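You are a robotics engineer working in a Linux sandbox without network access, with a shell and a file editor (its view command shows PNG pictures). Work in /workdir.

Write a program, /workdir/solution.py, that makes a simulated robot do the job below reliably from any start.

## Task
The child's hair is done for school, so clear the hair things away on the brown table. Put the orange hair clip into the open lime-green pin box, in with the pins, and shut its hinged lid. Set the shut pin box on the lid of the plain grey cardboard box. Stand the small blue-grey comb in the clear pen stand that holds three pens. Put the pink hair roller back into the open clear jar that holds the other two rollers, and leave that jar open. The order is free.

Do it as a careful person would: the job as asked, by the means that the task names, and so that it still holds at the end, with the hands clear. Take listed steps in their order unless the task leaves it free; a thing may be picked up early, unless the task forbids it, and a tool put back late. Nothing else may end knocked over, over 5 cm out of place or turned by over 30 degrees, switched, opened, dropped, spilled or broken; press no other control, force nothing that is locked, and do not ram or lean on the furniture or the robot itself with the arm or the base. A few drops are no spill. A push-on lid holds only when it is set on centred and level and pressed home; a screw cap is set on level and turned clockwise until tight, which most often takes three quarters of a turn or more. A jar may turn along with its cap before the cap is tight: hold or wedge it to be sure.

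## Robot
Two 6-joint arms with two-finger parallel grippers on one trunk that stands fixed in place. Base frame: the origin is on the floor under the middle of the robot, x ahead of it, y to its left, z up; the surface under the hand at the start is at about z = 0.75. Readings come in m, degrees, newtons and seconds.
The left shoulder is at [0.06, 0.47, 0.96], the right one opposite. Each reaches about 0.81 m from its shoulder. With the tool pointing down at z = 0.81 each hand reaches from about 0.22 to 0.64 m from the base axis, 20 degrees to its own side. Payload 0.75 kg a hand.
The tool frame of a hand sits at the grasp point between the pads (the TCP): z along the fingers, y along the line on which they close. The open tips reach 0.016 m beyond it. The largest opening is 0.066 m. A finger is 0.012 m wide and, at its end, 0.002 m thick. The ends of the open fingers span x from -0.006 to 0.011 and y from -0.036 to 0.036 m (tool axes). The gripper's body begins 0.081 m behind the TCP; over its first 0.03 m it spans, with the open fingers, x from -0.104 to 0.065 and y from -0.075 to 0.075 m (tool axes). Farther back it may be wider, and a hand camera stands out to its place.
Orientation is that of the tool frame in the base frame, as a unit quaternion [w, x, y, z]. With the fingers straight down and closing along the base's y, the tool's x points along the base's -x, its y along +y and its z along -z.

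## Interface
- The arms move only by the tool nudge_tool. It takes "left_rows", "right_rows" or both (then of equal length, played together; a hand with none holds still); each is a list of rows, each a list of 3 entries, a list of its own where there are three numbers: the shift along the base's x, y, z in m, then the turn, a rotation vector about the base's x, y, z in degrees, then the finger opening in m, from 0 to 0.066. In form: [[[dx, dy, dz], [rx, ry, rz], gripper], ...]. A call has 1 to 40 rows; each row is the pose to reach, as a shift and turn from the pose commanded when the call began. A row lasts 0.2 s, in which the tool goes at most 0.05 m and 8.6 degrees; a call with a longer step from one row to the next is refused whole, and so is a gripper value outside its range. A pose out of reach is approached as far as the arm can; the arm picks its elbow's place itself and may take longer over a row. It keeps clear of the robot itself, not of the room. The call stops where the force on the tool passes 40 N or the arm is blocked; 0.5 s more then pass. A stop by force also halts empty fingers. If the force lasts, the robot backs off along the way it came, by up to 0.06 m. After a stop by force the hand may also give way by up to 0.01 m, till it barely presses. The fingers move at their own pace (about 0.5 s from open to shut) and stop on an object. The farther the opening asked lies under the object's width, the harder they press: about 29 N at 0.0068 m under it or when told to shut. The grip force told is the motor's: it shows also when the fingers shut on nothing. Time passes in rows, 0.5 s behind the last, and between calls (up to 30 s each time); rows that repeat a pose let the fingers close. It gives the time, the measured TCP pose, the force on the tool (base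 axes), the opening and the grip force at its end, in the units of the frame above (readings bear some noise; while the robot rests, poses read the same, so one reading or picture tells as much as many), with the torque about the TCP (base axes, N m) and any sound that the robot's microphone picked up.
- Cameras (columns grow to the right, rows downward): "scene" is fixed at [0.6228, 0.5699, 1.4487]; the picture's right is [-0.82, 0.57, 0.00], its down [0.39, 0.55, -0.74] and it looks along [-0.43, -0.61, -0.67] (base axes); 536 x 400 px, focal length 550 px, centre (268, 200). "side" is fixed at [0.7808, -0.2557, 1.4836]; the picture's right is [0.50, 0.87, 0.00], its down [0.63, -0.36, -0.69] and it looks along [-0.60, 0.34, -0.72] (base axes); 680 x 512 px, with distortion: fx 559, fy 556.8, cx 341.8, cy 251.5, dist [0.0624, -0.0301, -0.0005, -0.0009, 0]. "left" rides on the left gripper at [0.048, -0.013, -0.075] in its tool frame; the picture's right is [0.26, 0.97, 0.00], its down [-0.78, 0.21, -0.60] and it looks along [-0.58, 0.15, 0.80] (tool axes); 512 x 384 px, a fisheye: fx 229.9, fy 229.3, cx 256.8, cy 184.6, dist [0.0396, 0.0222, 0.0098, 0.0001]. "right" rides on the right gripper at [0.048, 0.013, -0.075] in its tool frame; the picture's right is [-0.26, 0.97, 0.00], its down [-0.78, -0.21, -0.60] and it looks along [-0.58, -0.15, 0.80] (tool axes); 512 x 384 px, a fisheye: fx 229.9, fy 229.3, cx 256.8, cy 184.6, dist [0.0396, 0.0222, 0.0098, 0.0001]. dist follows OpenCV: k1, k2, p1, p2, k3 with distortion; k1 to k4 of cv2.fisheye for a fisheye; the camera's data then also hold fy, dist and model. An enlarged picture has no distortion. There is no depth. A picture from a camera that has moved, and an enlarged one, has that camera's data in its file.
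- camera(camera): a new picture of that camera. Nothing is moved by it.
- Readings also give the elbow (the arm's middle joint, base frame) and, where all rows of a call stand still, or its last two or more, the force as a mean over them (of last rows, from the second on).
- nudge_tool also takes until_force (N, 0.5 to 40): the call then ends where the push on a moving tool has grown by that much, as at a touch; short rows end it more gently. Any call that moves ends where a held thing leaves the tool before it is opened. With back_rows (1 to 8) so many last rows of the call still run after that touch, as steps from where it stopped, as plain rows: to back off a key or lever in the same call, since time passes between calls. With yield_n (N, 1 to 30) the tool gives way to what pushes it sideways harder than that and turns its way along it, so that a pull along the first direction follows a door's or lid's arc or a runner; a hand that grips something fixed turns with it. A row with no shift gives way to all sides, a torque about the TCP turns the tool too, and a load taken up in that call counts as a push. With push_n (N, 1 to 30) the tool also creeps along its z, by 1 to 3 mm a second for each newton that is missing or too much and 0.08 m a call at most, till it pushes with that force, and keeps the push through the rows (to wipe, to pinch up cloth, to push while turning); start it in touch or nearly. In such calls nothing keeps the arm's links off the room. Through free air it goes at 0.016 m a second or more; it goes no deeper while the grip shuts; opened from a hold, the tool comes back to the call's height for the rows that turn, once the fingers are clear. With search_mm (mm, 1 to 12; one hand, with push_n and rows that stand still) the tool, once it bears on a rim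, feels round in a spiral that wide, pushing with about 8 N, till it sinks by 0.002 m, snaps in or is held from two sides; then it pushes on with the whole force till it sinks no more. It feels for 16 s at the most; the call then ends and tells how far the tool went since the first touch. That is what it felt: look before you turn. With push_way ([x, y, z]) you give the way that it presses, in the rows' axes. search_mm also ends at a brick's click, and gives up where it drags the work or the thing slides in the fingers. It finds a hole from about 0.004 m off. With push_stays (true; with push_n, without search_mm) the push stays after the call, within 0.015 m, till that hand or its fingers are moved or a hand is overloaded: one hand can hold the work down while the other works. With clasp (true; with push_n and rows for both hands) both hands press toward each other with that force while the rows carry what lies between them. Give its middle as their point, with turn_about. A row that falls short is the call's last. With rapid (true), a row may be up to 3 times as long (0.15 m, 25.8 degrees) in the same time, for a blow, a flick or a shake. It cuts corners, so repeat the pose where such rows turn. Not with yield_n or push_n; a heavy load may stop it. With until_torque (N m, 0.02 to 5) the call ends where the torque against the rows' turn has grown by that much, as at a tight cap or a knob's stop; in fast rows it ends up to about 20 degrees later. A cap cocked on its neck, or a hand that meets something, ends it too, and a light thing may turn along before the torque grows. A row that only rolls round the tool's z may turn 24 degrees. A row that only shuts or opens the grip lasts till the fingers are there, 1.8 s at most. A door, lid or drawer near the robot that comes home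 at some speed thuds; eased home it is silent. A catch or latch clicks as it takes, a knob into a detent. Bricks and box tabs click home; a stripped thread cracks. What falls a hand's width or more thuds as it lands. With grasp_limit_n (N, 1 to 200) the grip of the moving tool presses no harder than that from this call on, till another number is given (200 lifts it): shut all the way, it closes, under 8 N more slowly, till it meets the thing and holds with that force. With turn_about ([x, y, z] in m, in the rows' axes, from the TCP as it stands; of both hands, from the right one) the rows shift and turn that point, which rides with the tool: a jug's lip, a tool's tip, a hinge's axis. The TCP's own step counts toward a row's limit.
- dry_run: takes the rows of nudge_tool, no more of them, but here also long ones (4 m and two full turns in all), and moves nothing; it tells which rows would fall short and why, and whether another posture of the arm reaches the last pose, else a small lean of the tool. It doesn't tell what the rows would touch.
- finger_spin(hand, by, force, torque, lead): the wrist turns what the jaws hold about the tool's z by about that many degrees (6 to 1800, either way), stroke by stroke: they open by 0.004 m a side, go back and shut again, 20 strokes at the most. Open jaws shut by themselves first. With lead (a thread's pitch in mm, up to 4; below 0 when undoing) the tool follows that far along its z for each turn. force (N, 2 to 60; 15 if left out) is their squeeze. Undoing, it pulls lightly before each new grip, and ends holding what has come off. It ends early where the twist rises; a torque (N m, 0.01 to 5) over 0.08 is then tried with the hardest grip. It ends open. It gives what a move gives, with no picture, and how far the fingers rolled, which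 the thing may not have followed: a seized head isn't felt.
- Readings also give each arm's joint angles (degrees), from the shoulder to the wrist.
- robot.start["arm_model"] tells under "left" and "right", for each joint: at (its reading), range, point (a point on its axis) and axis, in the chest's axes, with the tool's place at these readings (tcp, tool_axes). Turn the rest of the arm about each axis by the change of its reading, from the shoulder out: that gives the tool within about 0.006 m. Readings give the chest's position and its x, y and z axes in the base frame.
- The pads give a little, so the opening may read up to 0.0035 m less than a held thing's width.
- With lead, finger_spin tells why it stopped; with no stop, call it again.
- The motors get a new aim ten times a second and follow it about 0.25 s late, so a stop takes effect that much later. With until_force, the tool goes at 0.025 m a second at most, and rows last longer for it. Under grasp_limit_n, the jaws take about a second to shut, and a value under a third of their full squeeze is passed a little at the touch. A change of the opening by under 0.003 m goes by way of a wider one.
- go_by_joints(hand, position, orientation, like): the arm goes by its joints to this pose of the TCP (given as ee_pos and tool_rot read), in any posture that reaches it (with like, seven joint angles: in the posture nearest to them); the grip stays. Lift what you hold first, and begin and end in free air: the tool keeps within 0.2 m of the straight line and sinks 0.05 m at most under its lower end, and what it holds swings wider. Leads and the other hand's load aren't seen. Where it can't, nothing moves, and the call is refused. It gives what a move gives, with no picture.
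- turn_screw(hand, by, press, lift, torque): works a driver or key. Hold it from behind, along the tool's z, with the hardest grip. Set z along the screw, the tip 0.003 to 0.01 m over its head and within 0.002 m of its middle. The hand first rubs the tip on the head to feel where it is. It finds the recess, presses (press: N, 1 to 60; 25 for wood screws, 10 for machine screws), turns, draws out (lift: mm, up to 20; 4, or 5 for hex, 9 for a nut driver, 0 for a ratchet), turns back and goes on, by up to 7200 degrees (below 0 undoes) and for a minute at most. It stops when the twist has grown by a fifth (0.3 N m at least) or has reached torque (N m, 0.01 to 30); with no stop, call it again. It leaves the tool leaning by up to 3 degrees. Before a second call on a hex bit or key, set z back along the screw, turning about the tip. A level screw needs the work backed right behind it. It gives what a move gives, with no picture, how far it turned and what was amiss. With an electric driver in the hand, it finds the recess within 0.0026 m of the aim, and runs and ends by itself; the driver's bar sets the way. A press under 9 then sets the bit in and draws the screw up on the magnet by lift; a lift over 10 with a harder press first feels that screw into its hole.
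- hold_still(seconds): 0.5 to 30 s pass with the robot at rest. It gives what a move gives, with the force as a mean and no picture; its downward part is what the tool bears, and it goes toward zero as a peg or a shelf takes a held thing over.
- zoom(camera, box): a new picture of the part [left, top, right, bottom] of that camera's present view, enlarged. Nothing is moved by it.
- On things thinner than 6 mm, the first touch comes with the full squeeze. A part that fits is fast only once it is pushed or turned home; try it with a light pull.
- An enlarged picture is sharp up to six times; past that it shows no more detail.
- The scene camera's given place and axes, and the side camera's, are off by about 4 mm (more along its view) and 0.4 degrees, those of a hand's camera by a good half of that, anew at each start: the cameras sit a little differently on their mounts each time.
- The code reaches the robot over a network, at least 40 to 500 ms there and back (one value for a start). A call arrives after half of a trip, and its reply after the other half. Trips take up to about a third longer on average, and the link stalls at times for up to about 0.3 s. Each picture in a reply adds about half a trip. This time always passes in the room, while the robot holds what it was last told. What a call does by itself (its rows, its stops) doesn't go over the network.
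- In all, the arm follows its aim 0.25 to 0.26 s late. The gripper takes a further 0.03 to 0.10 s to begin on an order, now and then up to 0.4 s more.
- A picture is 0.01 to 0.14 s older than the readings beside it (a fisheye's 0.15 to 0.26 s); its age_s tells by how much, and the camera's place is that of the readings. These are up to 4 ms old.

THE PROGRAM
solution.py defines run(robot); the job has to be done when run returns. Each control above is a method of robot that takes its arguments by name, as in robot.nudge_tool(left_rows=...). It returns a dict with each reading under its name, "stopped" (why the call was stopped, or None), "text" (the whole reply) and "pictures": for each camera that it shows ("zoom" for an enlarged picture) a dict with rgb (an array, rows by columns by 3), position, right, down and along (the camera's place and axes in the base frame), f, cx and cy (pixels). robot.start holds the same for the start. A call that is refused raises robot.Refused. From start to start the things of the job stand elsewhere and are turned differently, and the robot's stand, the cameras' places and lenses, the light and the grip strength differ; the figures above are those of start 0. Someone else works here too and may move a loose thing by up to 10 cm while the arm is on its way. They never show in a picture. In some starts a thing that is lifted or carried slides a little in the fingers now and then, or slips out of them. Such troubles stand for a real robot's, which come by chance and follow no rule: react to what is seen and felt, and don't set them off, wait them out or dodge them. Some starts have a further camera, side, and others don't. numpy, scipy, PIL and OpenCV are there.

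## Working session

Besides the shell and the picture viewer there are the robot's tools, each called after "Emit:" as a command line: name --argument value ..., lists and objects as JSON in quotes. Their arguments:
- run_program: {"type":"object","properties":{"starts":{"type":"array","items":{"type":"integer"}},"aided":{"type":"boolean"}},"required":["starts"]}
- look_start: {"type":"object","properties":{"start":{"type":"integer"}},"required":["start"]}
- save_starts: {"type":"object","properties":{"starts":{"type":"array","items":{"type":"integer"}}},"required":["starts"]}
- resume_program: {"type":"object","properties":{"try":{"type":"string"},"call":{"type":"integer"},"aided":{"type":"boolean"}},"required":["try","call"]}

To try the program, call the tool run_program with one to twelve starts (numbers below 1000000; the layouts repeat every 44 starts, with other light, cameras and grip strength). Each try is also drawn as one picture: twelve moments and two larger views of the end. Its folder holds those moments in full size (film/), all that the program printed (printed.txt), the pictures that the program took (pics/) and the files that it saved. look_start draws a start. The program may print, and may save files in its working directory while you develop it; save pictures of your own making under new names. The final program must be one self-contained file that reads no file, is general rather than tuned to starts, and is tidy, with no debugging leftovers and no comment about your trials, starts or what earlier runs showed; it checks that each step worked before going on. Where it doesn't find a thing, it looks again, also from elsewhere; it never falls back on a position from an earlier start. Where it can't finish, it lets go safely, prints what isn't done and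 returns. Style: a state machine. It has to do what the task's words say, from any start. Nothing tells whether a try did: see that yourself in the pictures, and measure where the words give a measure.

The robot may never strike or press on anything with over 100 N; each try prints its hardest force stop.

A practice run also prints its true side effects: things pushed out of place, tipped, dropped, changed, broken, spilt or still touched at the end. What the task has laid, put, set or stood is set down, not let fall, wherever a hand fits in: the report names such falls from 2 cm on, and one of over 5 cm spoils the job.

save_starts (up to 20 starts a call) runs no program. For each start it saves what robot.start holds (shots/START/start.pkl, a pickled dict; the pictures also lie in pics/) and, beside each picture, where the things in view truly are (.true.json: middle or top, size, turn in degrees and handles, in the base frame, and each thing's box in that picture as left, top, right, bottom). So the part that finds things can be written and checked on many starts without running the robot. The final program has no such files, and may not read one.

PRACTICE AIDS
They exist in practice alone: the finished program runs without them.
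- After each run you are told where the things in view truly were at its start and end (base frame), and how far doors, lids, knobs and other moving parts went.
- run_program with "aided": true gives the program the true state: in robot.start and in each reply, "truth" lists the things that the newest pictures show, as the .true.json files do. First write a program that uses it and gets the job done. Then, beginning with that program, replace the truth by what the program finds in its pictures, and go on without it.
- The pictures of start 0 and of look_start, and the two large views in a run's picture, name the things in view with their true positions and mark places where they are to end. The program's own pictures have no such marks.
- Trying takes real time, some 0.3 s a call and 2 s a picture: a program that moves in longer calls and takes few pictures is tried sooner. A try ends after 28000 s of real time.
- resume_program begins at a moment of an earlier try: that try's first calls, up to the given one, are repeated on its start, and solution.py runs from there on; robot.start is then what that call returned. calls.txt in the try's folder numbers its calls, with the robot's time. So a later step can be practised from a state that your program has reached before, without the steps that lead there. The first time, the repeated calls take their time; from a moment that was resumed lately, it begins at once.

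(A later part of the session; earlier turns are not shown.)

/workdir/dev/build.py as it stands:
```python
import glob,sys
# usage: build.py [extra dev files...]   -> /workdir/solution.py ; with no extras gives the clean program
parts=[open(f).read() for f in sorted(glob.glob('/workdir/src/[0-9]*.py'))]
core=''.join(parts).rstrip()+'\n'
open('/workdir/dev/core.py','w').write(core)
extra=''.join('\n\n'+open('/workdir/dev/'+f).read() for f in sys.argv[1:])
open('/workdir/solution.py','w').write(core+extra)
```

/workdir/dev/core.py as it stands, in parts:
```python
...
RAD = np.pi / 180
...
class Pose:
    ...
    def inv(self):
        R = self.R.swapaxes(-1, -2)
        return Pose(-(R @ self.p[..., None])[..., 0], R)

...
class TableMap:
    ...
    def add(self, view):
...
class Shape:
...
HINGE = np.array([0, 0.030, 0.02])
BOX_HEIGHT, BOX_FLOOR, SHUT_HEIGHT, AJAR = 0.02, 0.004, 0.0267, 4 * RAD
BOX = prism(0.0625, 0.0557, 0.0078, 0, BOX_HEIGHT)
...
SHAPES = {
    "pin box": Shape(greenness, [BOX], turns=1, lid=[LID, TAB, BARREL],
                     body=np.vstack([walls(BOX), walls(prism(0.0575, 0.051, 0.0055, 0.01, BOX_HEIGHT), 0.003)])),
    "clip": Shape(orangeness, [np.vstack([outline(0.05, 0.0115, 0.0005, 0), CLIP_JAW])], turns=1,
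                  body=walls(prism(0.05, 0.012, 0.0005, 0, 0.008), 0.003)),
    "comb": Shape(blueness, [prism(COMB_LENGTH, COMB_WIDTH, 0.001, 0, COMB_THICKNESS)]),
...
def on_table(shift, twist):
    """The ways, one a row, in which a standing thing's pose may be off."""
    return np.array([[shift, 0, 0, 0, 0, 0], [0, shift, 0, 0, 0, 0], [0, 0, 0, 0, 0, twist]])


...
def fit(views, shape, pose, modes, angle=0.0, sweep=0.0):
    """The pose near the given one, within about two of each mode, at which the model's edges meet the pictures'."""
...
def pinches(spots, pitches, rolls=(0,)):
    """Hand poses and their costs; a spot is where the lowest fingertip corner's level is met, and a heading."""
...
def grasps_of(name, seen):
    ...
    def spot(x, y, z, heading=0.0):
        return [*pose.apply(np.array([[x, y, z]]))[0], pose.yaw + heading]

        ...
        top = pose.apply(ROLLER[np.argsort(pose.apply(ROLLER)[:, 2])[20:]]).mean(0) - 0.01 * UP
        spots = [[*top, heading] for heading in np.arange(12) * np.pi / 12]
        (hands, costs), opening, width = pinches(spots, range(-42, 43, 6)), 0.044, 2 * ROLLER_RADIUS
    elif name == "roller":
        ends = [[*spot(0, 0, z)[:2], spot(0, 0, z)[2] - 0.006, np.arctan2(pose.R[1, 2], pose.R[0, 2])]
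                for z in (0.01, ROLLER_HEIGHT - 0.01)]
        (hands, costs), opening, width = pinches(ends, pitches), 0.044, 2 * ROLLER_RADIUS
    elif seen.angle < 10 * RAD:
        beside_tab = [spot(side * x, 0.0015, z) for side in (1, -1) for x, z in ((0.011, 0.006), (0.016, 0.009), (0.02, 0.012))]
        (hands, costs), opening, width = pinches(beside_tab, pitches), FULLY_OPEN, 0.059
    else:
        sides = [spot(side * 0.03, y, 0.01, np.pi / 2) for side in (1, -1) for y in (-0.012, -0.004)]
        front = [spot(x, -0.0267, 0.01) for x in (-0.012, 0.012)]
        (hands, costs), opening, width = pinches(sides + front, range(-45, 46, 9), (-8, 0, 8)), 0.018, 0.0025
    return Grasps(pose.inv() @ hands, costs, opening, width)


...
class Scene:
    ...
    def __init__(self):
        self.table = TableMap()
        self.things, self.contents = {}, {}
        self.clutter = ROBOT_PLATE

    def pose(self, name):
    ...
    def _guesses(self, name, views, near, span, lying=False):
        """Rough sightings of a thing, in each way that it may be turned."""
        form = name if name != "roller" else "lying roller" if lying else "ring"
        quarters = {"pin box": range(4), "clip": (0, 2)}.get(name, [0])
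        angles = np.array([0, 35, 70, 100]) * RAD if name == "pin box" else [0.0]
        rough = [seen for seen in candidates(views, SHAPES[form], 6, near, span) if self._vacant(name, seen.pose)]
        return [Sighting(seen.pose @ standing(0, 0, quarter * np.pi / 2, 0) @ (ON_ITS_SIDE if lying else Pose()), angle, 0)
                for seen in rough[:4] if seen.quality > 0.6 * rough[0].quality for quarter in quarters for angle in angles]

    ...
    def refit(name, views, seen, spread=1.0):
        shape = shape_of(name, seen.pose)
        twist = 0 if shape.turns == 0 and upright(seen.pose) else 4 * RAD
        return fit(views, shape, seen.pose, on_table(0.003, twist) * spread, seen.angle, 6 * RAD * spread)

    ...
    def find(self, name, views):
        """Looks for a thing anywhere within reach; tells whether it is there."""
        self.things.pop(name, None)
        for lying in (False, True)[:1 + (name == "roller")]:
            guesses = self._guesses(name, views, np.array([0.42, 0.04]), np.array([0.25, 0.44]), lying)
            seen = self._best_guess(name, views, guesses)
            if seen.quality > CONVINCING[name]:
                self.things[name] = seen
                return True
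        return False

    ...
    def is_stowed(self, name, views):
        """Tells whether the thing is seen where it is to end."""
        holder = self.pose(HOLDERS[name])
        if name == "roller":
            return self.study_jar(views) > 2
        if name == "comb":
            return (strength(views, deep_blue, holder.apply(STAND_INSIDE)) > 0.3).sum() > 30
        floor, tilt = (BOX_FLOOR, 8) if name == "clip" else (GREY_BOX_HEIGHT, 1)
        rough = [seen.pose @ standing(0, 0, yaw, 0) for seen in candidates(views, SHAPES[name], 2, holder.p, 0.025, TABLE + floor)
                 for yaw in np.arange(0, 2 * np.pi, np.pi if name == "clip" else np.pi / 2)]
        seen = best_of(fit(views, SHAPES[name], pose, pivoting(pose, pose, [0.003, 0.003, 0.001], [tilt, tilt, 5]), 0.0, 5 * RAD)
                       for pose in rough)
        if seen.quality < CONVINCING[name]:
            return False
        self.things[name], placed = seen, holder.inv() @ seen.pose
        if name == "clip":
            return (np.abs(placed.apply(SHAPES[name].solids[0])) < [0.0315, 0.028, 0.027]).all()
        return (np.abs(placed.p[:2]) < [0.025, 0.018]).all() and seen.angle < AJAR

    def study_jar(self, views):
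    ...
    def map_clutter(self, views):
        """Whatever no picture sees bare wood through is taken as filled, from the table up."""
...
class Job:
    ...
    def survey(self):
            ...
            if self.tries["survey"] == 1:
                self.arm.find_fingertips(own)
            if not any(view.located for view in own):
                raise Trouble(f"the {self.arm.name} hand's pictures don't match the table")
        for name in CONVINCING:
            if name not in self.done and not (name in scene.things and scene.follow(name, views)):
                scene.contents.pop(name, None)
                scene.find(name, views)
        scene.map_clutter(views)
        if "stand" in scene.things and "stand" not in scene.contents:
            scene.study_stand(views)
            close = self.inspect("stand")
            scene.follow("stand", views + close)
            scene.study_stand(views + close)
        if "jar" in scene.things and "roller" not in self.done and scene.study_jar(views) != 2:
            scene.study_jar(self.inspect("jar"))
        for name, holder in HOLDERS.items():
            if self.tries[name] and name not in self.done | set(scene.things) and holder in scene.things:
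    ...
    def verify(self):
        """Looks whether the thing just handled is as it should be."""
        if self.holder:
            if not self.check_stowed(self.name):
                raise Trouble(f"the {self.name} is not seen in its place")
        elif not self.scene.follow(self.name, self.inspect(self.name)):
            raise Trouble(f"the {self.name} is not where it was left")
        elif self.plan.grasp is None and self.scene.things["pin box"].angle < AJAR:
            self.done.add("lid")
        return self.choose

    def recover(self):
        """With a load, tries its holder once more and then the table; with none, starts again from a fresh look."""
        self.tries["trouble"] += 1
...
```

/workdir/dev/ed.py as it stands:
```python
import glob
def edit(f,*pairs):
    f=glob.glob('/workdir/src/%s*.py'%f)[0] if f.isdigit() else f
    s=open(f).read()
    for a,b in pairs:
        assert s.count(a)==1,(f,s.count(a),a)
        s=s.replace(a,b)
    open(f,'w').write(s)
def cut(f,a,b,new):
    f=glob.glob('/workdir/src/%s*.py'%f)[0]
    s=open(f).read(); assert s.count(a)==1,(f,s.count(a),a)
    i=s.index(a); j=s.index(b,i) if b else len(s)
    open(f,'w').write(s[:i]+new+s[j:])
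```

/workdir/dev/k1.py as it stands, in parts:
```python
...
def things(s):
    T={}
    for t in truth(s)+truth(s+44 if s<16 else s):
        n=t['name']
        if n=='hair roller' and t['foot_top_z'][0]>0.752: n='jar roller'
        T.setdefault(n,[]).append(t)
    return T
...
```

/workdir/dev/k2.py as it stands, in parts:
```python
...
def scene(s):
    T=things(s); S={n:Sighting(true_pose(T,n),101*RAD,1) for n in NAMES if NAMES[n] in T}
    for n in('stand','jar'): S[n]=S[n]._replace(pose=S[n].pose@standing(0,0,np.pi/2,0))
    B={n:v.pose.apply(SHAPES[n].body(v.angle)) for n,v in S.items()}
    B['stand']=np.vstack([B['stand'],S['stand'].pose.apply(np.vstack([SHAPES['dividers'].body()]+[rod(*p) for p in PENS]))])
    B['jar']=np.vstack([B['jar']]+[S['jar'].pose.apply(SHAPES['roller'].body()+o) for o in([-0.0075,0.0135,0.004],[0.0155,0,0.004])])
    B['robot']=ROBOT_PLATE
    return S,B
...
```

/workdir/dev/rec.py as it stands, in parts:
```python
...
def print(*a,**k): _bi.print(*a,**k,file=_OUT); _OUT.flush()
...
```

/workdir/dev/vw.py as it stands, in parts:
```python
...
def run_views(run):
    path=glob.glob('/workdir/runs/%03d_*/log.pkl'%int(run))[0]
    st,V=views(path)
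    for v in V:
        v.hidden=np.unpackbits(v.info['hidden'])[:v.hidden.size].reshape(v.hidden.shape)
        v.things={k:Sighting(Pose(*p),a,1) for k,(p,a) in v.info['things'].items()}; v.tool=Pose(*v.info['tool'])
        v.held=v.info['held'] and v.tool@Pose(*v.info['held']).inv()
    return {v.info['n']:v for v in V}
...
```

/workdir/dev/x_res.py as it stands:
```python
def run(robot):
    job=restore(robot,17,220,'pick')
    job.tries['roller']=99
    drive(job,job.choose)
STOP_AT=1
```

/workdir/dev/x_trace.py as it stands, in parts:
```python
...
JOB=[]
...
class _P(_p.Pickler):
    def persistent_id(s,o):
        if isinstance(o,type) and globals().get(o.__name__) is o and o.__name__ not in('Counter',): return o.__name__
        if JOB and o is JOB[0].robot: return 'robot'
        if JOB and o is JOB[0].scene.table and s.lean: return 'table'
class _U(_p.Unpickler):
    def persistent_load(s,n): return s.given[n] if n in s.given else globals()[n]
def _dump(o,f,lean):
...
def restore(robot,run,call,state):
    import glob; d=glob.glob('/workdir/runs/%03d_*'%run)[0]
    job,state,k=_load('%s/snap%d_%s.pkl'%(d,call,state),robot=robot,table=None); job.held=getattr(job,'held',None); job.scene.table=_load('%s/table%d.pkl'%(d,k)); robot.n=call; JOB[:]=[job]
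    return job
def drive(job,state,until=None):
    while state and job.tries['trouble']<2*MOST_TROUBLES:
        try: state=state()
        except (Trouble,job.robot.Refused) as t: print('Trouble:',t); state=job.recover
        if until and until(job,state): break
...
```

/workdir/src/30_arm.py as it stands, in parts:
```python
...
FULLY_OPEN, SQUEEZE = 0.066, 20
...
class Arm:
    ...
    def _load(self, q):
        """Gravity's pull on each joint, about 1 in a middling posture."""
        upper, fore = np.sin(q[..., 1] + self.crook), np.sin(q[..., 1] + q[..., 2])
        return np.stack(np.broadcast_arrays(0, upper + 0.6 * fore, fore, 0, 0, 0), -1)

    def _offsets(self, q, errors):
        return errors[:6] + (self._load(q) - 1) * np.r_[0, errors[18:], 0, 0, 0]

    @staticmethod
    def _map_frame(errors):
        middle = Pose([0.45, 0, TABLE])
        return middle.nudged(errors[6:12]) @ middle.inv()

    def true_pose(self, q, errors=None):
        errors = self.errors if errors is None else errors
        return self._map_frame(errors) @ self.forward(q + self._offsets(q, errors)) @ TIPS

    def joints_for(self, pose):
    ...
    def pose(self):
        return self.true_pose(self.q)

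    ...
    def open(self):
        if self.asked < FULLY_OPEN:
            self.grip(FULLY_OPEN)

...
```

```bash
cd /workdir; cat runs/020*/out.txt
```

```text
== choose pin box call 220
  plan pin box pin box -> grey box left 4.7 (421,-57,15) tilt 35 az -49 cam up => (519,47,78) tilt 35 az -0 cam up
== pick pin box call 220
  follow pin box #225  [ 1.6 -0.4] 0.9° q0.36 lid -4.1
  follow pin box #229  [-2.2  0.6] 179.2° q0.44 lid 1.4
== choose pin box call 230
  plan pin box pin box -> grey box left 4.5 (418,-59,15) tilt 35 az -49 cam up => (519,44,78) tilt 35 az -0 cam up
== pick pin box call 230
  follow pin box #233  [ 0.9 -1. ] -0.3° q0.44 lid -2.0
  follow pin box #237  [-0.6  0.8] -0.3° q0.45 lid 0.3
  lowered #240 err [-0.7 -0.2  0.3] 0.3°
   >> #240-241 orange hair clip [-2. -2.  0.] yaw -97.0 -97.0 tilt 0
   >> #240-241 pin box [-2. -3.  0.] yaw 132.0 132.0 tilt 0
  grip #241 59.1 z 15.0
Traceback (most recent call last):
  File "solution.py", line 1960, in run
    try: _inner(Rec(robot))
         ~~~~~~^^^^^^^^^^^^
  File "solution.py", line 1919, in run
    drive(job,job.choose)
    ~~~~~^^^^^^^^^^^^^^^^
  File "solution.py", line 1909, in drive
    try: state=state()
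               ~~~~~^^
  File "solution.py", line 1844, in g
    JOB[:]=[self]; _snap(self,n); print('==',n,self.name,'call',self.robot.n); note('state',name=n,thing=self.name,holder=self.holder)
                   ~~~~~^^^^^^^^
  File "solution.py", line 1901, in _snap
    _dump((job,state,k),'snap%d_%s.pkl'%(job.robot.n,state),True)
    ~~~~~^^^^^^^^^^^^^^^^^^^^^^^^^^^^^^^^^^^^^^^^^^^^^^^^^^^^^^^^
  File "solution.py", line 1895, in _dump
    with open(f,'wb') as h: p=_P(h); p.lean=lean; p.dump(o)
                                                  ~~~~~~^^^
_pickle.PicklingError: Can't pickle <function greenness at 0x7f78311c1e40>: import of module '<run_path>' failed

real 26 s, cpu 3 s, calls 24
```

```bash
cd /workdir/dev; python3 - <<'E'
from ed import *
edit('x_trace.py',("        if JOB and o is JOB[0].robot: return 'robot'\n","        if JOB and o is JOB[0].robot: return 'robot'\n        if isinstance(o,Shape): return 'shape:'+[k for k in SHAPES if SHAPES[k] is o][0]\n"),
("return s.given[n] if n in s.given else globals()[n]","return s.given[n] if n in s.given else SHAPES[n[6:]] if n.startswith('shape:') else globals()[n]"))
E
python3 vw.py 20 233:0.12:pin\ box 237:0.12:pin\ box 242:0.12:pin\ box 242:0.12:raw; python3 - <<'E'
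from vw import *
V=run_views(20)
for n in(233,237,242):
    v=V[n]; S=v.things['pin box']
    for k in range(1):
        s=fit([v],SHAPES['pin box'],S.pose,on_table(0.003,4*RAD),0,0); print(n,s.quality,(s.pose.inv()@v.tool).p*1e3,s.pose.p*1e3, [t['centre'] for t in v.reply['truth'] if t['name']=='pin box'])
        s=fit([v],SHAPES['pin box'],S.pose,np.vstack([on_table(0.003,4*RAD),[0,0,.002,0,0,0]]),0,0); print('  ',s.quality,s.pose.p*1e3)
E
```

```text
233 0.4302926031687549 [52.    0.6  90.42] [433.64 -73.58 750.  ] [[0.433, -0.079, 0.76]]
   0.431946541386229 [433.84 -73.87 749.23]
237 0.43702086947075464 [17.15  2.72 47.05] [432.93 -73.14 750.  ] [[0.433, -0.079, 0.76]]
   0.4439672025619689 [433.08 -73.27 749.34]
242 0.4139415991388465 [21.34  0.55 14.6 ] [431.41 -75.8  750.  ] [[0.431, -0.082, 0.76]]
   0.4130981287414436 [431.54 -75.88 749.24]
```

View /workdir/v/a.png

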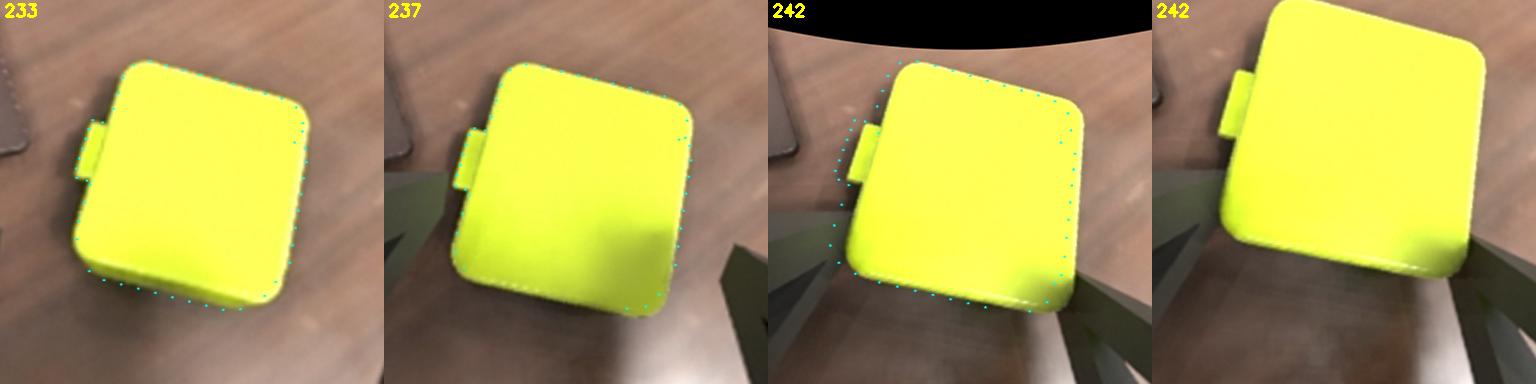

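```bash
cd /workdir/dev; python3 - <<'E'
from ed import *
edit('60',("""        beside_tab = [spot(side * x, 0.0015, z) for side in (1, -1) for x, z in ((0.011, 0.006), (0.016, 0.009), (0.02, 0.012))]
        (hands, costs), opening, width = pinches(beside_tab, pitches), FULLY_OPEN, 0.059
""","""        beside_tab = [spot(side * x, 0.0007, z) for side in (1, -1) for x, z in ((0.01, 0.005), (0.015, 0.008), (0.02, 0.011))]
        (hands, costs), opening, width = pinches(beside_tab, pitches), FULLY_OPEN, 0.059
        costs += ((pose.inv() @ hands).p[:, 0] / 0.015) ** 4 / 3
"""))
edit('70',("""        self.things, self.contents = {}, {}
""","""        self.things, self.contents = {}, {}
        self.latched = False
"""),("""if name == "pin box" else [0.0]""","""if name == "pin box" and not self.latched else [0.0]"""),
("""    @staticmethod
    def refit(name, views, seen, spread=1.0):""","""    def refit(self, name, views, seen, spread=1.0):"""),
("seen.angle, 6 * RAD * spread)","seen.angle, 0 if self.latched else 6 * RAD * spread)"),
("""        self.things.pop(name, None)
""","""        self.things.pop(name, None)
        self.latched &= name != "pin box"
"""),("[tilt, tilt, 5]), 0.0, 5 * RAD)","[tilt, tilt, 5]))"),(" and seen.angle < AJAR\n","\n"))
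edit('80',("""        elif self.plan.grasp is None and self.scene.things["pin box"].angle < AJAR:
            self.done.add("lid")
""","""        elif self.plan.grasp is None and self.scene.things["pin box"].angle < AJAR:
            self.scene.latched = self.arm.clicked or self.tries["lid"] > 2
            if self.scene.latched:
                self.scene.things["pin box"] = self.scene.things["pin box"]._replace(angle=0.0)
                self.done.add("lid")
"""),("""        scene.map_clutter(views)
""","""        if "pin box" in scene.things and scene.things["pin box"].angle > AJAR:
            self.done.discard("lid")
        scene.map_clutter(views)
"""))
edit('40',("0.0267, 4 * RAD","0.0267, 5 * RAD"))
edit('x_trace.py',("job.held=getattr(job,'held',None);","job.held=getattr(job,'held',None); job.scene.latched=getattr(job.scene,'latched','lid' in job.done);"))
E
python3 build.py x_trace.py x_res.py rec.py; python3 -c "import core"
```

```text
(no output)
```

Emit:
resume_program --try "017_start0" --call 220 --aided true

```text
start 0: the program ran to its end; ended at 506 s after 41 calls; force stops 0; side effects: none; picture: runs/021_start0/film.png
truly, at the start (base frame, m): orange hair clip middle [0.334, -0.096, 0.751], turned -64.0 degrees; pin box middle [0.397, -0.107, 0.76], turned 137.0 degrees; pin box lid middle [0.37, -0.136, 0.799], turned to 101.1 degrees (shut 0.0, open 115.0); gift box lid middle [0.54, 0.04, 0.811], turned -90.0 degrees; fine comb middle [0.251, 0.2, 0.751], turned -90.0 degrees; pen stand middle [0.42, 0.23, 0.788], turned -90.0 degrees; hair roller middle [0.213, -0.072, 0.78], turned 87.0 degrees; roller jar middle [0.4, 0.1, 0.794], turned -90.0 degrees; pen middle [0.413, 0.203, 0.811], turned -91.0 degrees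; pen middle [0.413, 0.236, 0.812], turned -87.0 degrees; hair roller middle [0.392, 0.114, 0.784], turned -145.0 degrees; hair roller middle [0.415, 0.1, 0.784], turned -145.0 degrees; pen middle [0.43, 0.242, 0.808], turned -89.0 degrees; orange hair clip jaw middle [0.335, -0.098, 0.758], turned to -0.0 degrees (shut 0.0, open 26.0); hair pin middle [0.388, -0.117, 0.755], turned 142.0 degrees; hair pin middle [0.397, -0.107, 0.755], turned 137.0 degrees
truly, at the end (base frame, m): pin box middle [0.542, 0.038, 0.823], turned -180.0 degrees; pin box lid middle [0.542, 0.038, 0.837], turned to -0.0 degrees (shut 0.0, open 115.0); gift box lid middle [0.54, 0.04, 0.811], turned -90.0 degrees; fine comb middle [0.405, 0.225, 0.801], turned -89.0 degrees; pen stand middle [0.42, 0.23, 0.788], turned -90.0 degrees; hair roller middle [0.279, 0.013, 0.78], turned -62.0 degrees; roller jar middle [0.4, 0.1, 0.794], turned -90.0 degrees; pen middle [0.414, 0.236, 0.813], turned -85.0 degrees; pen middle [0.43, 0.242, 0.808], turned -89.0 degrees; folded notice middle [0.523, 0.444, 0.765], its own corners [[0.44, 0.408, 0.75], [0.46, 0.392, 0.807], [0.561, 0.516, 0.807], [0.541, 0.533, 0.75]], 53% lying open; pen middle [0.413, 0.203, 0.812], turned -91.0 degrees; hair piece middle [0.51, -0.325, 0.753], its own corners [[0.491, -0.185, 0.753], [0.471, -0.425, 0.753], [0.543, -0.465, 0.753], [0.529, -0.185, 0.753]], 100% lying open; charging plug middle [0.524, 0.245, 0.753], turned 141.0 degrees; hairbrush middle [0.598, -0.358, 0.77], turned -90.0 degrees; phone middle [0.596, 0.353, 0.754], turned 141.0 degrees; hair roller middle [0.392, 0.114, 0.784], turned -145.0 degrees
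truly, parts that move: pin box lid turns from 0 (shut) to 115 (open) degrees: 101.1 at the start, -0 to 101.1 on the way, -0 at the end; orange hair clip jaw turns from 0 (shut) to 26 (open) degrees: -0 at the start, -0 to -0 on the way, -0 at the end
```

```bash
cd /workdir; cat runs/021*/out.txt
```

```text
== choose pin box call 220
  plan pin box pin box -> grey box left 4.8 (424,-61,11) tilt 35 az -49 cam up => (524,46,74) tilt 35 az -0 cam up
== pick pin box call 220
  follow pin box #225  [1.7 0.7] -0.3° q0.35 lid -1.0
  follow pin box #229  [-2.3 -0.3] -179.8° q0.42 lid 0.0
== choose pin box call 230
  plan pin box pin box -> grey box left 5.0 (419,-58,14) tilt 35 az -49 cam up => (519,45,77) tilt 35 az -0 cam up
== pick pin box call 230
  follow pin box #233  [ 0.7 -0.6] 0.0° q0.45 lid 0.0
  follow pin box #237  [-0.5  0.6] -0.1° q0.43 lid 0.0
  lowered #240 err [ 0.2  1.  -0.4] 0.1°
  grip #241 59.1 z 13.3
== deliver pin box call 243
  hold #244  59.1 q 0.42 0.42 0.43 [-0.3 -0.3  0.6] 1.0°
  placing grey box (518,45,76) tilt 35 az 0 cam up rel [ 0.  0. 63.] 0.0s
  hold #247  59.1 q 0.46 0.47 0.46 [-0.   0.1 -0.3] -0.3°
  confirm grey box True [ 0.5 -0. ] q0.27
  placing grey box (519,45,76) tilt 35 az 0 cam up rel [ 0.  0. 63.] 0.0s
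  lowered #250 err [-0.3 -0.6  1.6] 0.2°
  touch #252 True z 77.1
== verify pin box call 255
  stowed pin box True [ 2.4 -2.7 62.9] q0.43
== choose pin box call 260
== finish pin box call 260
real 49 s, cpu 4 s, calls 42
```

```bash
cd /workdir/dev; cat > x_res.py <<'E'
def run(robot):
    job=restore(robot,17,52,'choose')
    drive(job,job.choose,lambda j,s:'roller' in j.done)
STOP_AT=1
E
python3 build.py x_trace.py x_res.py rec.py
```

```text
(no output)
```

Emit:
resume_program --try "017_start0" --call 52 --aided true

```text
start 0: the program ran to its end; ended at 167 s after 34 calls; force stops 0; side effects: none; picture: runs/022_start0/film.png
truly, at the start (base frame, m): orange hair clip middle [0.334, -0.096, 0.751], turned -64.0 degrees; pin box middle [0.397, -0.107, 0.76], turned 137.0 degrees; pin box lid middle [0.37, -0.136, 0.799], turned to 101.1 degrees (shut 0.0, open 115.0); gift box lid middle [0.54, 0.04, 0.811], turned -90.0 degrees; fine comb middle [0.251, 0.2, 0.751], turned -90.0 degrees; pen stand middle [0.42, 0.23, 0.788], turned -90.0 degrees; hair roller middle [0.213, -0.072, 0.78], turned 87.0 degrees; roller jar middle [0.4, 0.1, 0.794], turned -90.0 degrees; pen middle [0.413, 0.203, 0.811], turned -91.0 degrees; pen middle [0.413, 0.236, 0.812], turned -87.0 degrees; hair roller middle [0.392, 0.114, 0.784], turned -145.0 degrees; hair roller middle [0.415, 0.1, 0.784], turned -145.0 degrees; pen middle [0.43, 0.242, 0.808], turned -89.0 degrees; orange hair clip jaw middle [0.335, -0.098, 0.758], turned to -0.0 degrees (shut 0.0, open 26.0); hair pin middle [0.388, -0.117, 0.755], turned 142.0 degrees; hair pin middle [0.397, -0.107, 0.755], turned 137.0 degrees
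truly, at the end (base frame, m): orange hair clip middle [0.334, -0.096, 0.751], turned -64.0 degrees; pin box middle [0.397, -0.107, 0.76], turned 137.0 degrees; pin box lid middle [0.37, -0.136, 0.799], turned to 101.1 degrees (shut 0.0, open 115.0); gift box lid middle [0.54, 0.04, 0.811], turned -90.0 degrees; fine comb middle [0.251, 0.2, 0.751], turned -90.0 degrees; pen stand middle [0.42, 0.23, 0.788], turned -90.0 degrees; hair roller middle [0.392, 0.088, 0.784], turned 119.0 degrees; roller jar middle [0.4, 0.1, 0.794], turned -90.0 degrees; hair roller middle [0.392, 0.114, 0.784], turned -144.0 degrees; hair roller middle [0.415, 0.1, 0.784], turned -144.0 degrees; pen middle [0.413, 0.203, 0.811], turned -91.0 degrees; pen middle [0.413, 0.236, 0.812], turned -87.0 degrees; pen middle [0.43, 0.242, 0.808], turned -89.0 degrees; gift box middle [0.54, 0.04, 0.779], turned -90.0 degrees; charging plug middle [0.524, 0.245, 0.753], turned 141.0 degrees; hair pin middle [0.407, -0.096, 0.755], turned 133.0 degrees
truly, parts that move: pin box lid turns from 0 (shut) to 115 (open) degrees: 101.1 at the start, 101.1 to 101.1 on the way, 101.1 at the end; orange hair clip jaw turns from 0 (shut) to 26 (open) degrees: -0 at the start, -0 to -0 on the way, -0 at the end
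```

```bash
cd /workdir; cat runs/022*/out.txt
```

```text
== choose roller call 52
  plan roller roller -> jar left 5.3 (257,17,52) tilt 24 az -120 cam up => (394,93,73) tilt 24 az -120 cam up
== pick roller call 52
  follow roller #56  [-0.2 -0.1] 0.0° q0.39 
  follow roller #60  [-0.  -0.1] 0.0° q0.46 
  lowered #63 err [0.8 0.  0.4] 0.2°
  grip #64 21.0 z 50.1
== deliver roller call 66
  hold #67  21.0 q 0.35 0.36 0.36 [ 0.2 -0.1  0.7] 2.4°
  placing jar (394,94,71) tilt 24 az -120 cam up rel [ -6.9 -10.3  21. ] 0.0s
  hold #70  21.0 q 0.32 0.32 0.31 [ 0.1 -0.1  0.3] 1.3°
  confirm jar True [0.2 0.4] q0.29
  placing jar (394,94,71) tilt 24 az -120 cam up rel [ -6.9 -10.3  21. ] 0.0s
  lowered #77 err [-0.  -0.4 -0. ] 0.4°
== verify roller call 80
  follow jar #86  [-0.4  0.9] 0.0° q0.50 
  rings 3 [ -7.9 -11.7  -7.8  13.7  15.1  -0.1]
  stowed roller True
real 51 s, cpu 4 s, calls 35
```

```bash
cd /workdir/dev; cat > rep.py <<'E'
import sys,glob,re,numpy as np
def nums(s): return np.array([float(x) for x in re.findall(r'-?\d+\.?\d*',s)])
for a in sys.argv[1:]:
  for d in sorted(glob.glob('/workdir/runs/%s*'%(a if '_' in a else '%03d_'%int(a)))):
    print('#####',d.split('/')[-1]); plans=[]; tb=False
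    for l in open(d+'/out.txt'):
        l=l.rstrip(); s=l.strip(); show=False
        if s.startswith('plan '):
            m=re.match(r'plan (.*?) (roller|comb|clip|pin box) -> (.*?) (left|right) (\S+) (.*)',s); t=re.findall(r'tilt (\d+)',m[6])
            print('  %s>%s %s %s t%s'%(m[2],m[3],m[4][0],m[5],'/'.join(t))); continue
        if s.startswith('Traceback'): tb=True
        if s.startswith('real'): tb=False
        if tb or s.startswith(('Trouble','>>','!!','Not done','real','look')) or 'LOST' in s or 'SLID' in s or 'False' in s or 'thud' in s: show=True
        if s.startswith('lowered'): e=nums(s.split('err')[1]); show=np.abs(e[:3]).max()>2.6
        if s.startswith('follow') and 'LOST' not in s: e=nums(s.split('[')[1]); show=np.hypot(*e[:2])>4 or e[3]<0.26
        if s.startswith('placing None'): show=True
        if s.startswith('pin box (') or (s.count('|')>2): show=s.count('|')<6 or min(nums(' '.join(re.findall(r'q(\S+)',s))))<0.2
        if s.startswith('rings'): show=not s.startswith(('rings 2','rings 3'))
        if show: print('     ',re.sub(r'\s+',' ',s)[:220])
E
python3 build.py x_trace.py rec.py
```

```text
(no output)
```

Emit:
run_program --starts '[1,3,4,30]' --aided true

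```text
start 1: the program ran to its end; ended at 422 s after 199 calls; force stops 4, the hardest at 40 N; side effects: hair pin tipped; pin box lid is still touched; pin box does not stay where it was left; picture: runs/023_start1/film.png
truly, at the start (base frame, m): orange hair clip middle [0.506, -0.211, 0.751], turned 165.0 degrees; pin box middle [0.636, -0.175, 0.76], turned 109.0 degrees; pin box lid middle [0.599, -0.187, 0.799], turned to 101.1 degrees (shut 0.0, open 115.0); gift box lid middle [0.601, 0.092, 0.811], turned -45.0 degrees; fine comb middle [0.284, 0.001, 0.751], turned -45.0 degrees; pen stand middle [0.382, 0.141, 0.788], turned -45.0 degrees; hair roller middle [0.556, -0.128, 0.78], turned 38.0 degrees; roller jar middle [0.46, 0.035, 0.794], turned -45.0 degrees; pen middle [0.396, 0.118, 0.811], turned -46.0 degrees; pen middle [0.373, 0.141, 0.812], turned -42.0 degrees; pen middle [0.381, 0.157, 0.808], turned -44.0 degrees; hair roller middle [0.445, 0.04, 0.784], turned -100.0 degrees; hair roller middle [0.471, 0.046, 0.784], turned -100.0 degrees; charging plug middle [0.445, 0.225, 0.753], turned -174.0 degrees; gift box middle [0.601, 0.092, 0.779], turned -45.0 degrees; folded notice middle [0.304, 0.366, 0.765], its own corners [[0.27, 0.282, 0.75], [0.295, 0.284, 0.807], [0.279, 0.443, 0.807], [0.253, 0.441, 0.75]], 53% lying open
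truly, at the end (base frame, m): orange hair clip middle [0.629, 0.047, 0.842], turned -154.0 degrees; pin box middle [0.631, 0.051, 0.844], turned 165.0 degrees; pin box lid middle [0.632, 0.051, 0.858], turned to 0.4 degrees (shut 0.0, open 115.0); gift box lid middle [0.601, 0.092, 0.811], turned -45.0 degrees; fine comb middle [0.284, 0.001, 0.751], turned -45.0 degrees; pen stand middle [0.382, 0.141, 0.788], turned -45.0 degrees; hair roller middle [0.464, 0.024, 0.784], turned 39.0 degrees; roller jar middle [0.459, 0.036, 0.794], turned -45.0 degrees; orange hair clip jaw middle [0.627, 0.045, 0.849], turned to -0.0 degrees (shut 0.0, open 26.0); hair pin middle [0.626, 0.049, 0.839], turned 172.0 degrees; hair pin middle [0.623, 0.038, 0.839], turned 176.0 degrees; hair pin middle [0.633, 0.067, 0.841], turned 165.0 degrees; gift box middle [0.601, 0.092, 0.779], turned -45.0 degrees; hair roller middle [0.47, 0.047, 0.784], turned -99.0 degrees; dressing comb middle [0.706, 0.03, 0.752], turned 26.0 degrees; hair roller middle [0.444, 0.04, 0.784], turned -99.0 degrees
truly, parts that move: pin box lid turns from 0 (shut) to 115 (open) degrees: 101.1 at the start, -0 to 101.6 on the way, 0.4 at the end; orange hair clip jaw turns from 0 (shut) to 26 (open) degrees: -0 at the start, -0 to -0 on the way, -0 at the end; right wardrobe door turns from 0 (shut) to 88 (open) degrees: 0 at the start, 0 to 0 on the way, 0 at the end

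start 3: the program ran to its end; ended at 713 s after 320 calls; force stops 2, the hardest at 40 N; side effects: none; picture: runs/023_start3/film.png
truly, at the start (base frame, m): orange hair clip middle [0.509, -0.167, 0.751], turned 116.0 degrees; pin box middle [0.627, -0.067, 0.76], turned -125.0 degrees; pin box lid middle [0.659, -0.09, 0.799], turned to 101.1 degrees (shut 0.0, open 115.0); gift box lid middle [0.601, 0.163, 0.811], turned -45.0 degrees; fine comb middle [0.284, 0.071, 0.751], turned -45.0 degrees; pen stand middle [0.382, 0.212, 0.788], turned -45.0 degrees; hair roller middle [0.423, -0.096, 0.78], turned 45.0 degrees; roller jar middle [0.46, 0.106, 0.794], turned -45.0 degrees; pen middle [0.373, 0.211, 0.812], turned -42.0 degrees; pen middle [0.396, 0.188, 0.811], turned -46.0 degrees; pen middle [0.381, 0.228, 0.808], turned -44.0 degrees; hair roller middle [0.445, 0.11, 0.784], turned -100.0 degrees; hair roller middle [0.471, 0.117, 0.784], turned -100.0 degrees; charging plug middle [0.445, 0.296, 0.753], turned -174.0 degrees; orange hair clip jaw middle [0.508, -0.164, 0.758], turned to -0.0 degrees (shut 0.0, open 26.0); folded notice middle [0.304, 0.436, 0.765], its own corners [[0.27, 0.352, 0.75], [0.295, 0.355, 0.807], [0.279, 0.514, 0.807], [0.253, 0.511, 0.75]], 53% lying open
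truly, at the end (base frame, m): orange hair clip middle [0.607, 0.163, 0.819], turned 136.0 degrees; pin box middle [0.602, 0.162, 0.823], turned -45.0 degrees; pin box lid middle [0.602, 0.161, 0.837], turned to -0.0 degrees (shut 0.0, open 115.0); gift box lid middle [0.602, 0.162, 0.811], turned -45.0 degrees; fine comb middle [0.379, 0.198, 0.802], turned -46.0 degrees; pen stand middle [0.385, 0.215, 0.788], turned -46.0 degrees; hair roller middle [0.462, 0.093, 0.784], turned 46.0 degrees; roller jar middle [0.459, 0.106, 0.794], turned -45.0 degrees; orange hair clip jaw middle [0.606, 0.166, 0.826], turned to -0.0 degrees (shut 0.0, open 26.0); hair pin middle [0.59, 0.15, 0.818], turned -50.0 degrees; gift box middle [0.602, 0.162, 0.779], turned -45.0 degrees; hair roller middle [0.47, 0.117, 0.784], turned -99.0 degrees; hair roller middle [0.444, 0.11, 0.784], turned -99.0 degrees; pen middle [0.398, 0.191, 0.812], turned -51.0 degrees; dressing comb middle [0.706, 0.1, 0.752], turned 26.0 degrees; charging cable middle [0.654, 0.338, 0.762]
truly, parts that move: pin box lid turns from 0 (shut) to 115 (open) degrees: 101.1 at the start, -0 to 101.5 on the way, -0 at the end; orange hair clip jaw turns from 0 (shut) to 26 (open) degrees: -0 at the start, -0 to -0 on the way, -0 at the end; radio tuning knob turns from 0 (shut) to 270 (open) degrees: 0 at the start, 0 to 0 on the way, 0 at the end

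start 4: the program ran to its end; ended at 462 s after 234 calls; force stops 0; side effects: none; picture: runs/023_start4/film.png
truly, at the start (base frame, m): orange hair clip middle [0.491, -0.158, 0.751], turned 41.0 degrees; pin box middle [0.582, -0.148, 0.76], turned -153.0 degrees; pin box lid middle [0.6, -0.184, 0.799], turned to 101.1 degrees (shut 0.0, open 115.0); gift box lid middle [0.601, 0.092, 0.811], turned -45.0 degrees; fine comb middle [0.284, 0.001, 0.751], turned -45.0 degrees; pen stand middle [0.382, 0.141, 0.788], turned -45.0 degrees; hair roller middle [0.486, -0.116, 0.78], turned 12.0 degrees; roller jar middle [0.46, 0.035, 0.794], turned -45.0 degrees; pen middle [0.396, 0.118, 0.811], turned -46.0 degrees; pen middle [0.373, 0.141, 0.812], turned -42.0 degrees; pen middle [0.381, 0.157, 0.808], turned -44.0 degrees; hair roller middle [0.445, 0.04, 0.784], turned -100.0 degrees; hair roller middle [0.471, 0.046, 0.784], turned -100.0 degrees; orange hair clip jaw middle [0.493, -0.157, 0.758], turned to -0.0 degrees (shut 0.0, open 26.0); charging plug middle [0.445, 0.225, 0.753], turned -174.0 degrees; gift box middle [0.601, 0.092, 0.779], turned -45.0 degrees
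truly, at the end (base frame, m): orange hair clip middle [0.604, 0.089, 0.82], turned -48.0 degrees; pin box middle [0.603, 0.088, 0.823], turned 179.0 degrees; pin box lid middle [0.603, 0.089, 0.837], turned to -0.0 degrees (shut 0.0, open 115.0); gift box lid middle [0.601, 0.092, 0.811], turned -45.0 degrees; fine comb middle [0.374, 0.126, 0.801], turned -45.0 degrees; pen stand middle [0.381, 0.141, 0.788], turned -45.0 degrees; hair roller middle [0.464, 0.019, 0.784], turned 29.0 degrees; roller jar middle [0.463, 0.032, 0.794], turned -45.0 degrees; folded notice middle [0.304, 0.366, 0.765], its own corners [[0.27, 0.282, 0.75], [0.295, 0.284, 0.807], [0.279, 0.443, 0.807], [0.253, 0.441, 0.75]], 53% lying open; phone middle [0.419, 0.352, 0.754], turned -174.0 degrees; pen middle [0.38, 0.156, 0.808], turned -45.0 degrees; charging plug middle [0.445, 0.225, 0.753], turned -174.0 degrees; pen middle [0.373, 0.141, 0.813], turned -42.0 degrees; pen middle [0.395, 0.117, 0.811], turned -47.0 degrees; right wardrobe door middle [-0.001, 0.811, 1.019], turned to 0.0 degrees (shut 0.0, open 88.0)
truly, parts that move: pin box lid turns from 0 (shut) to 115 (open) degrees: 101.1 at the start, -0 to 102 on the way, -0 at the end; orange hair clip jaw turns from 0 (shut) to 26 (open) degrees: -0 at the start, -0 to -0 on the way, -0 at the end; right wardrobe door turns from 0 (shut) to 88 (open) degrees: 0 at the start, 0 to 0 on the way, 0 at the end

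start 30: the program ran to its end; ended at 555 s after 278 calls; force stops 2, the hardest at 40 N; side effects: none; picture: runs/023_start30/film.png
truly, at the start (base frame, m): orange hair clip middle [0.514, -0.185, 0.751], turned -101.0 degrees; pin box middle [0.578, -0.092, 0.76], turned 131.0 degrees; pin box lid middle [0.548, -0.117, 0.799], turned to 101.1 degrees (shut 0.0, open 115.0); gift box lid middle [0.566, 0.127, 0.811], turned -45.0 degrees; fine comb middle [0.248, 0.036, 0.751], turned -45.0 degrees; pen stand middle [0.346, 0.177, 0.788], turned -45.0 degrees; hair roller middle [0.521, -0.06, 0.78], turned -30.0 degrees; roller jar middle [0.424, 0.071, 0.794], turned -45.0 degrees; pen middle [0.337, 0.176, 0.812], turned -42.0 degrees; pen middle [0.36, 0.153, 0.811], turned -46.0 degrees; pen middle [0.345, 0.192, 0.808], turned -44.0 degrees; hair roller middle [0.409, 0.075, 0.784], turned -100.0 degrees; hair roller middle [0.435, 0.081, 0.784], turned -100.0 degrees; charging plug middle [0.409, 0.261, 0.753], turned -174.0 degrees; gift box middle [0.566, 0.127, 0.779], turned -45.0 degrees; orange hair clip jaw middle [0.514, -0.187, 0.758], turned to -0.0 degrees (shut 0.0, open 26.0)
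truly, at the end (base frame, m): orange hair clip middle [0.567, 0.129, 0.82], turned -14.0 degrees; pin box middle [0.568, 0.127, 0.823], turned -149.0 degrees; pin box lid middle [0.568, 0.127, 0.837], turned to -0.0 degrees (shut 0.0, open 115.0); gift box lid middle [0.566, 0.127, 0.811], turned -45.0 degrees; fine comb middle [0.339, 0.16, 0.801], turned -45.0 degrees; pen stand middle [0.346, 0.176, 0.788], turned -46.0 degrees; hair roller middle [0.433, 0.047, 0.784], turned -48.0 degrees; roller jar middle [0.428, 0.065, 0.794], turned -43.0 degrees; folded notice middle [0.269, 0.401, 0.765], its own corners [[0.234, 0.317, 0.75], [0.26, 0.32, 0.807], [0.244, 0.479, 0.807], [0.218, 0.476, 0.75]], 53% lying open; phone middle [0.384, 0.388, 0.754], turned -174.0 degrees; pen middle [0.345, 0.191, 0.808], turned -45.0 degrees; charging plug middle [0.409, 0.261, 0.753], turned -174.0 degrees; pen middle [0.337, 0.176, 0.813], turned -41.0 degrees; pen middle [0.36, 0.152, 0.812], turned -45.0 degrees; trinket box lid middle [0.692, 0.5, 0.904], turned to -0.0 degrees (shut 0.0, open 105.0); radio tuning knob middle [0.627, 0.407, 0.777], turned to 0.0 degrees (shut 0.0, open 270.0)
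truly, parts that move: pin box lid turns from 0 (shut) to 115 (open) degrees: 101.1 at the start, -0 to 102.3 on the way, -0 at the end; orange hair clip jaw turns from 0 (shut) to 26 (open) degrees: -0 at the start, -0 to -0 on the way, -0 at the end; radio tuning knob turns from 0 (shut) to 270 (open) degrees: 0 at the start, 0 to 0 on the way, 0 at the end; trinket box lid turns from 0 (shut) to 105 (open) degrees: -0 at the start, -0 to -0 on the way, -0 at the end
```

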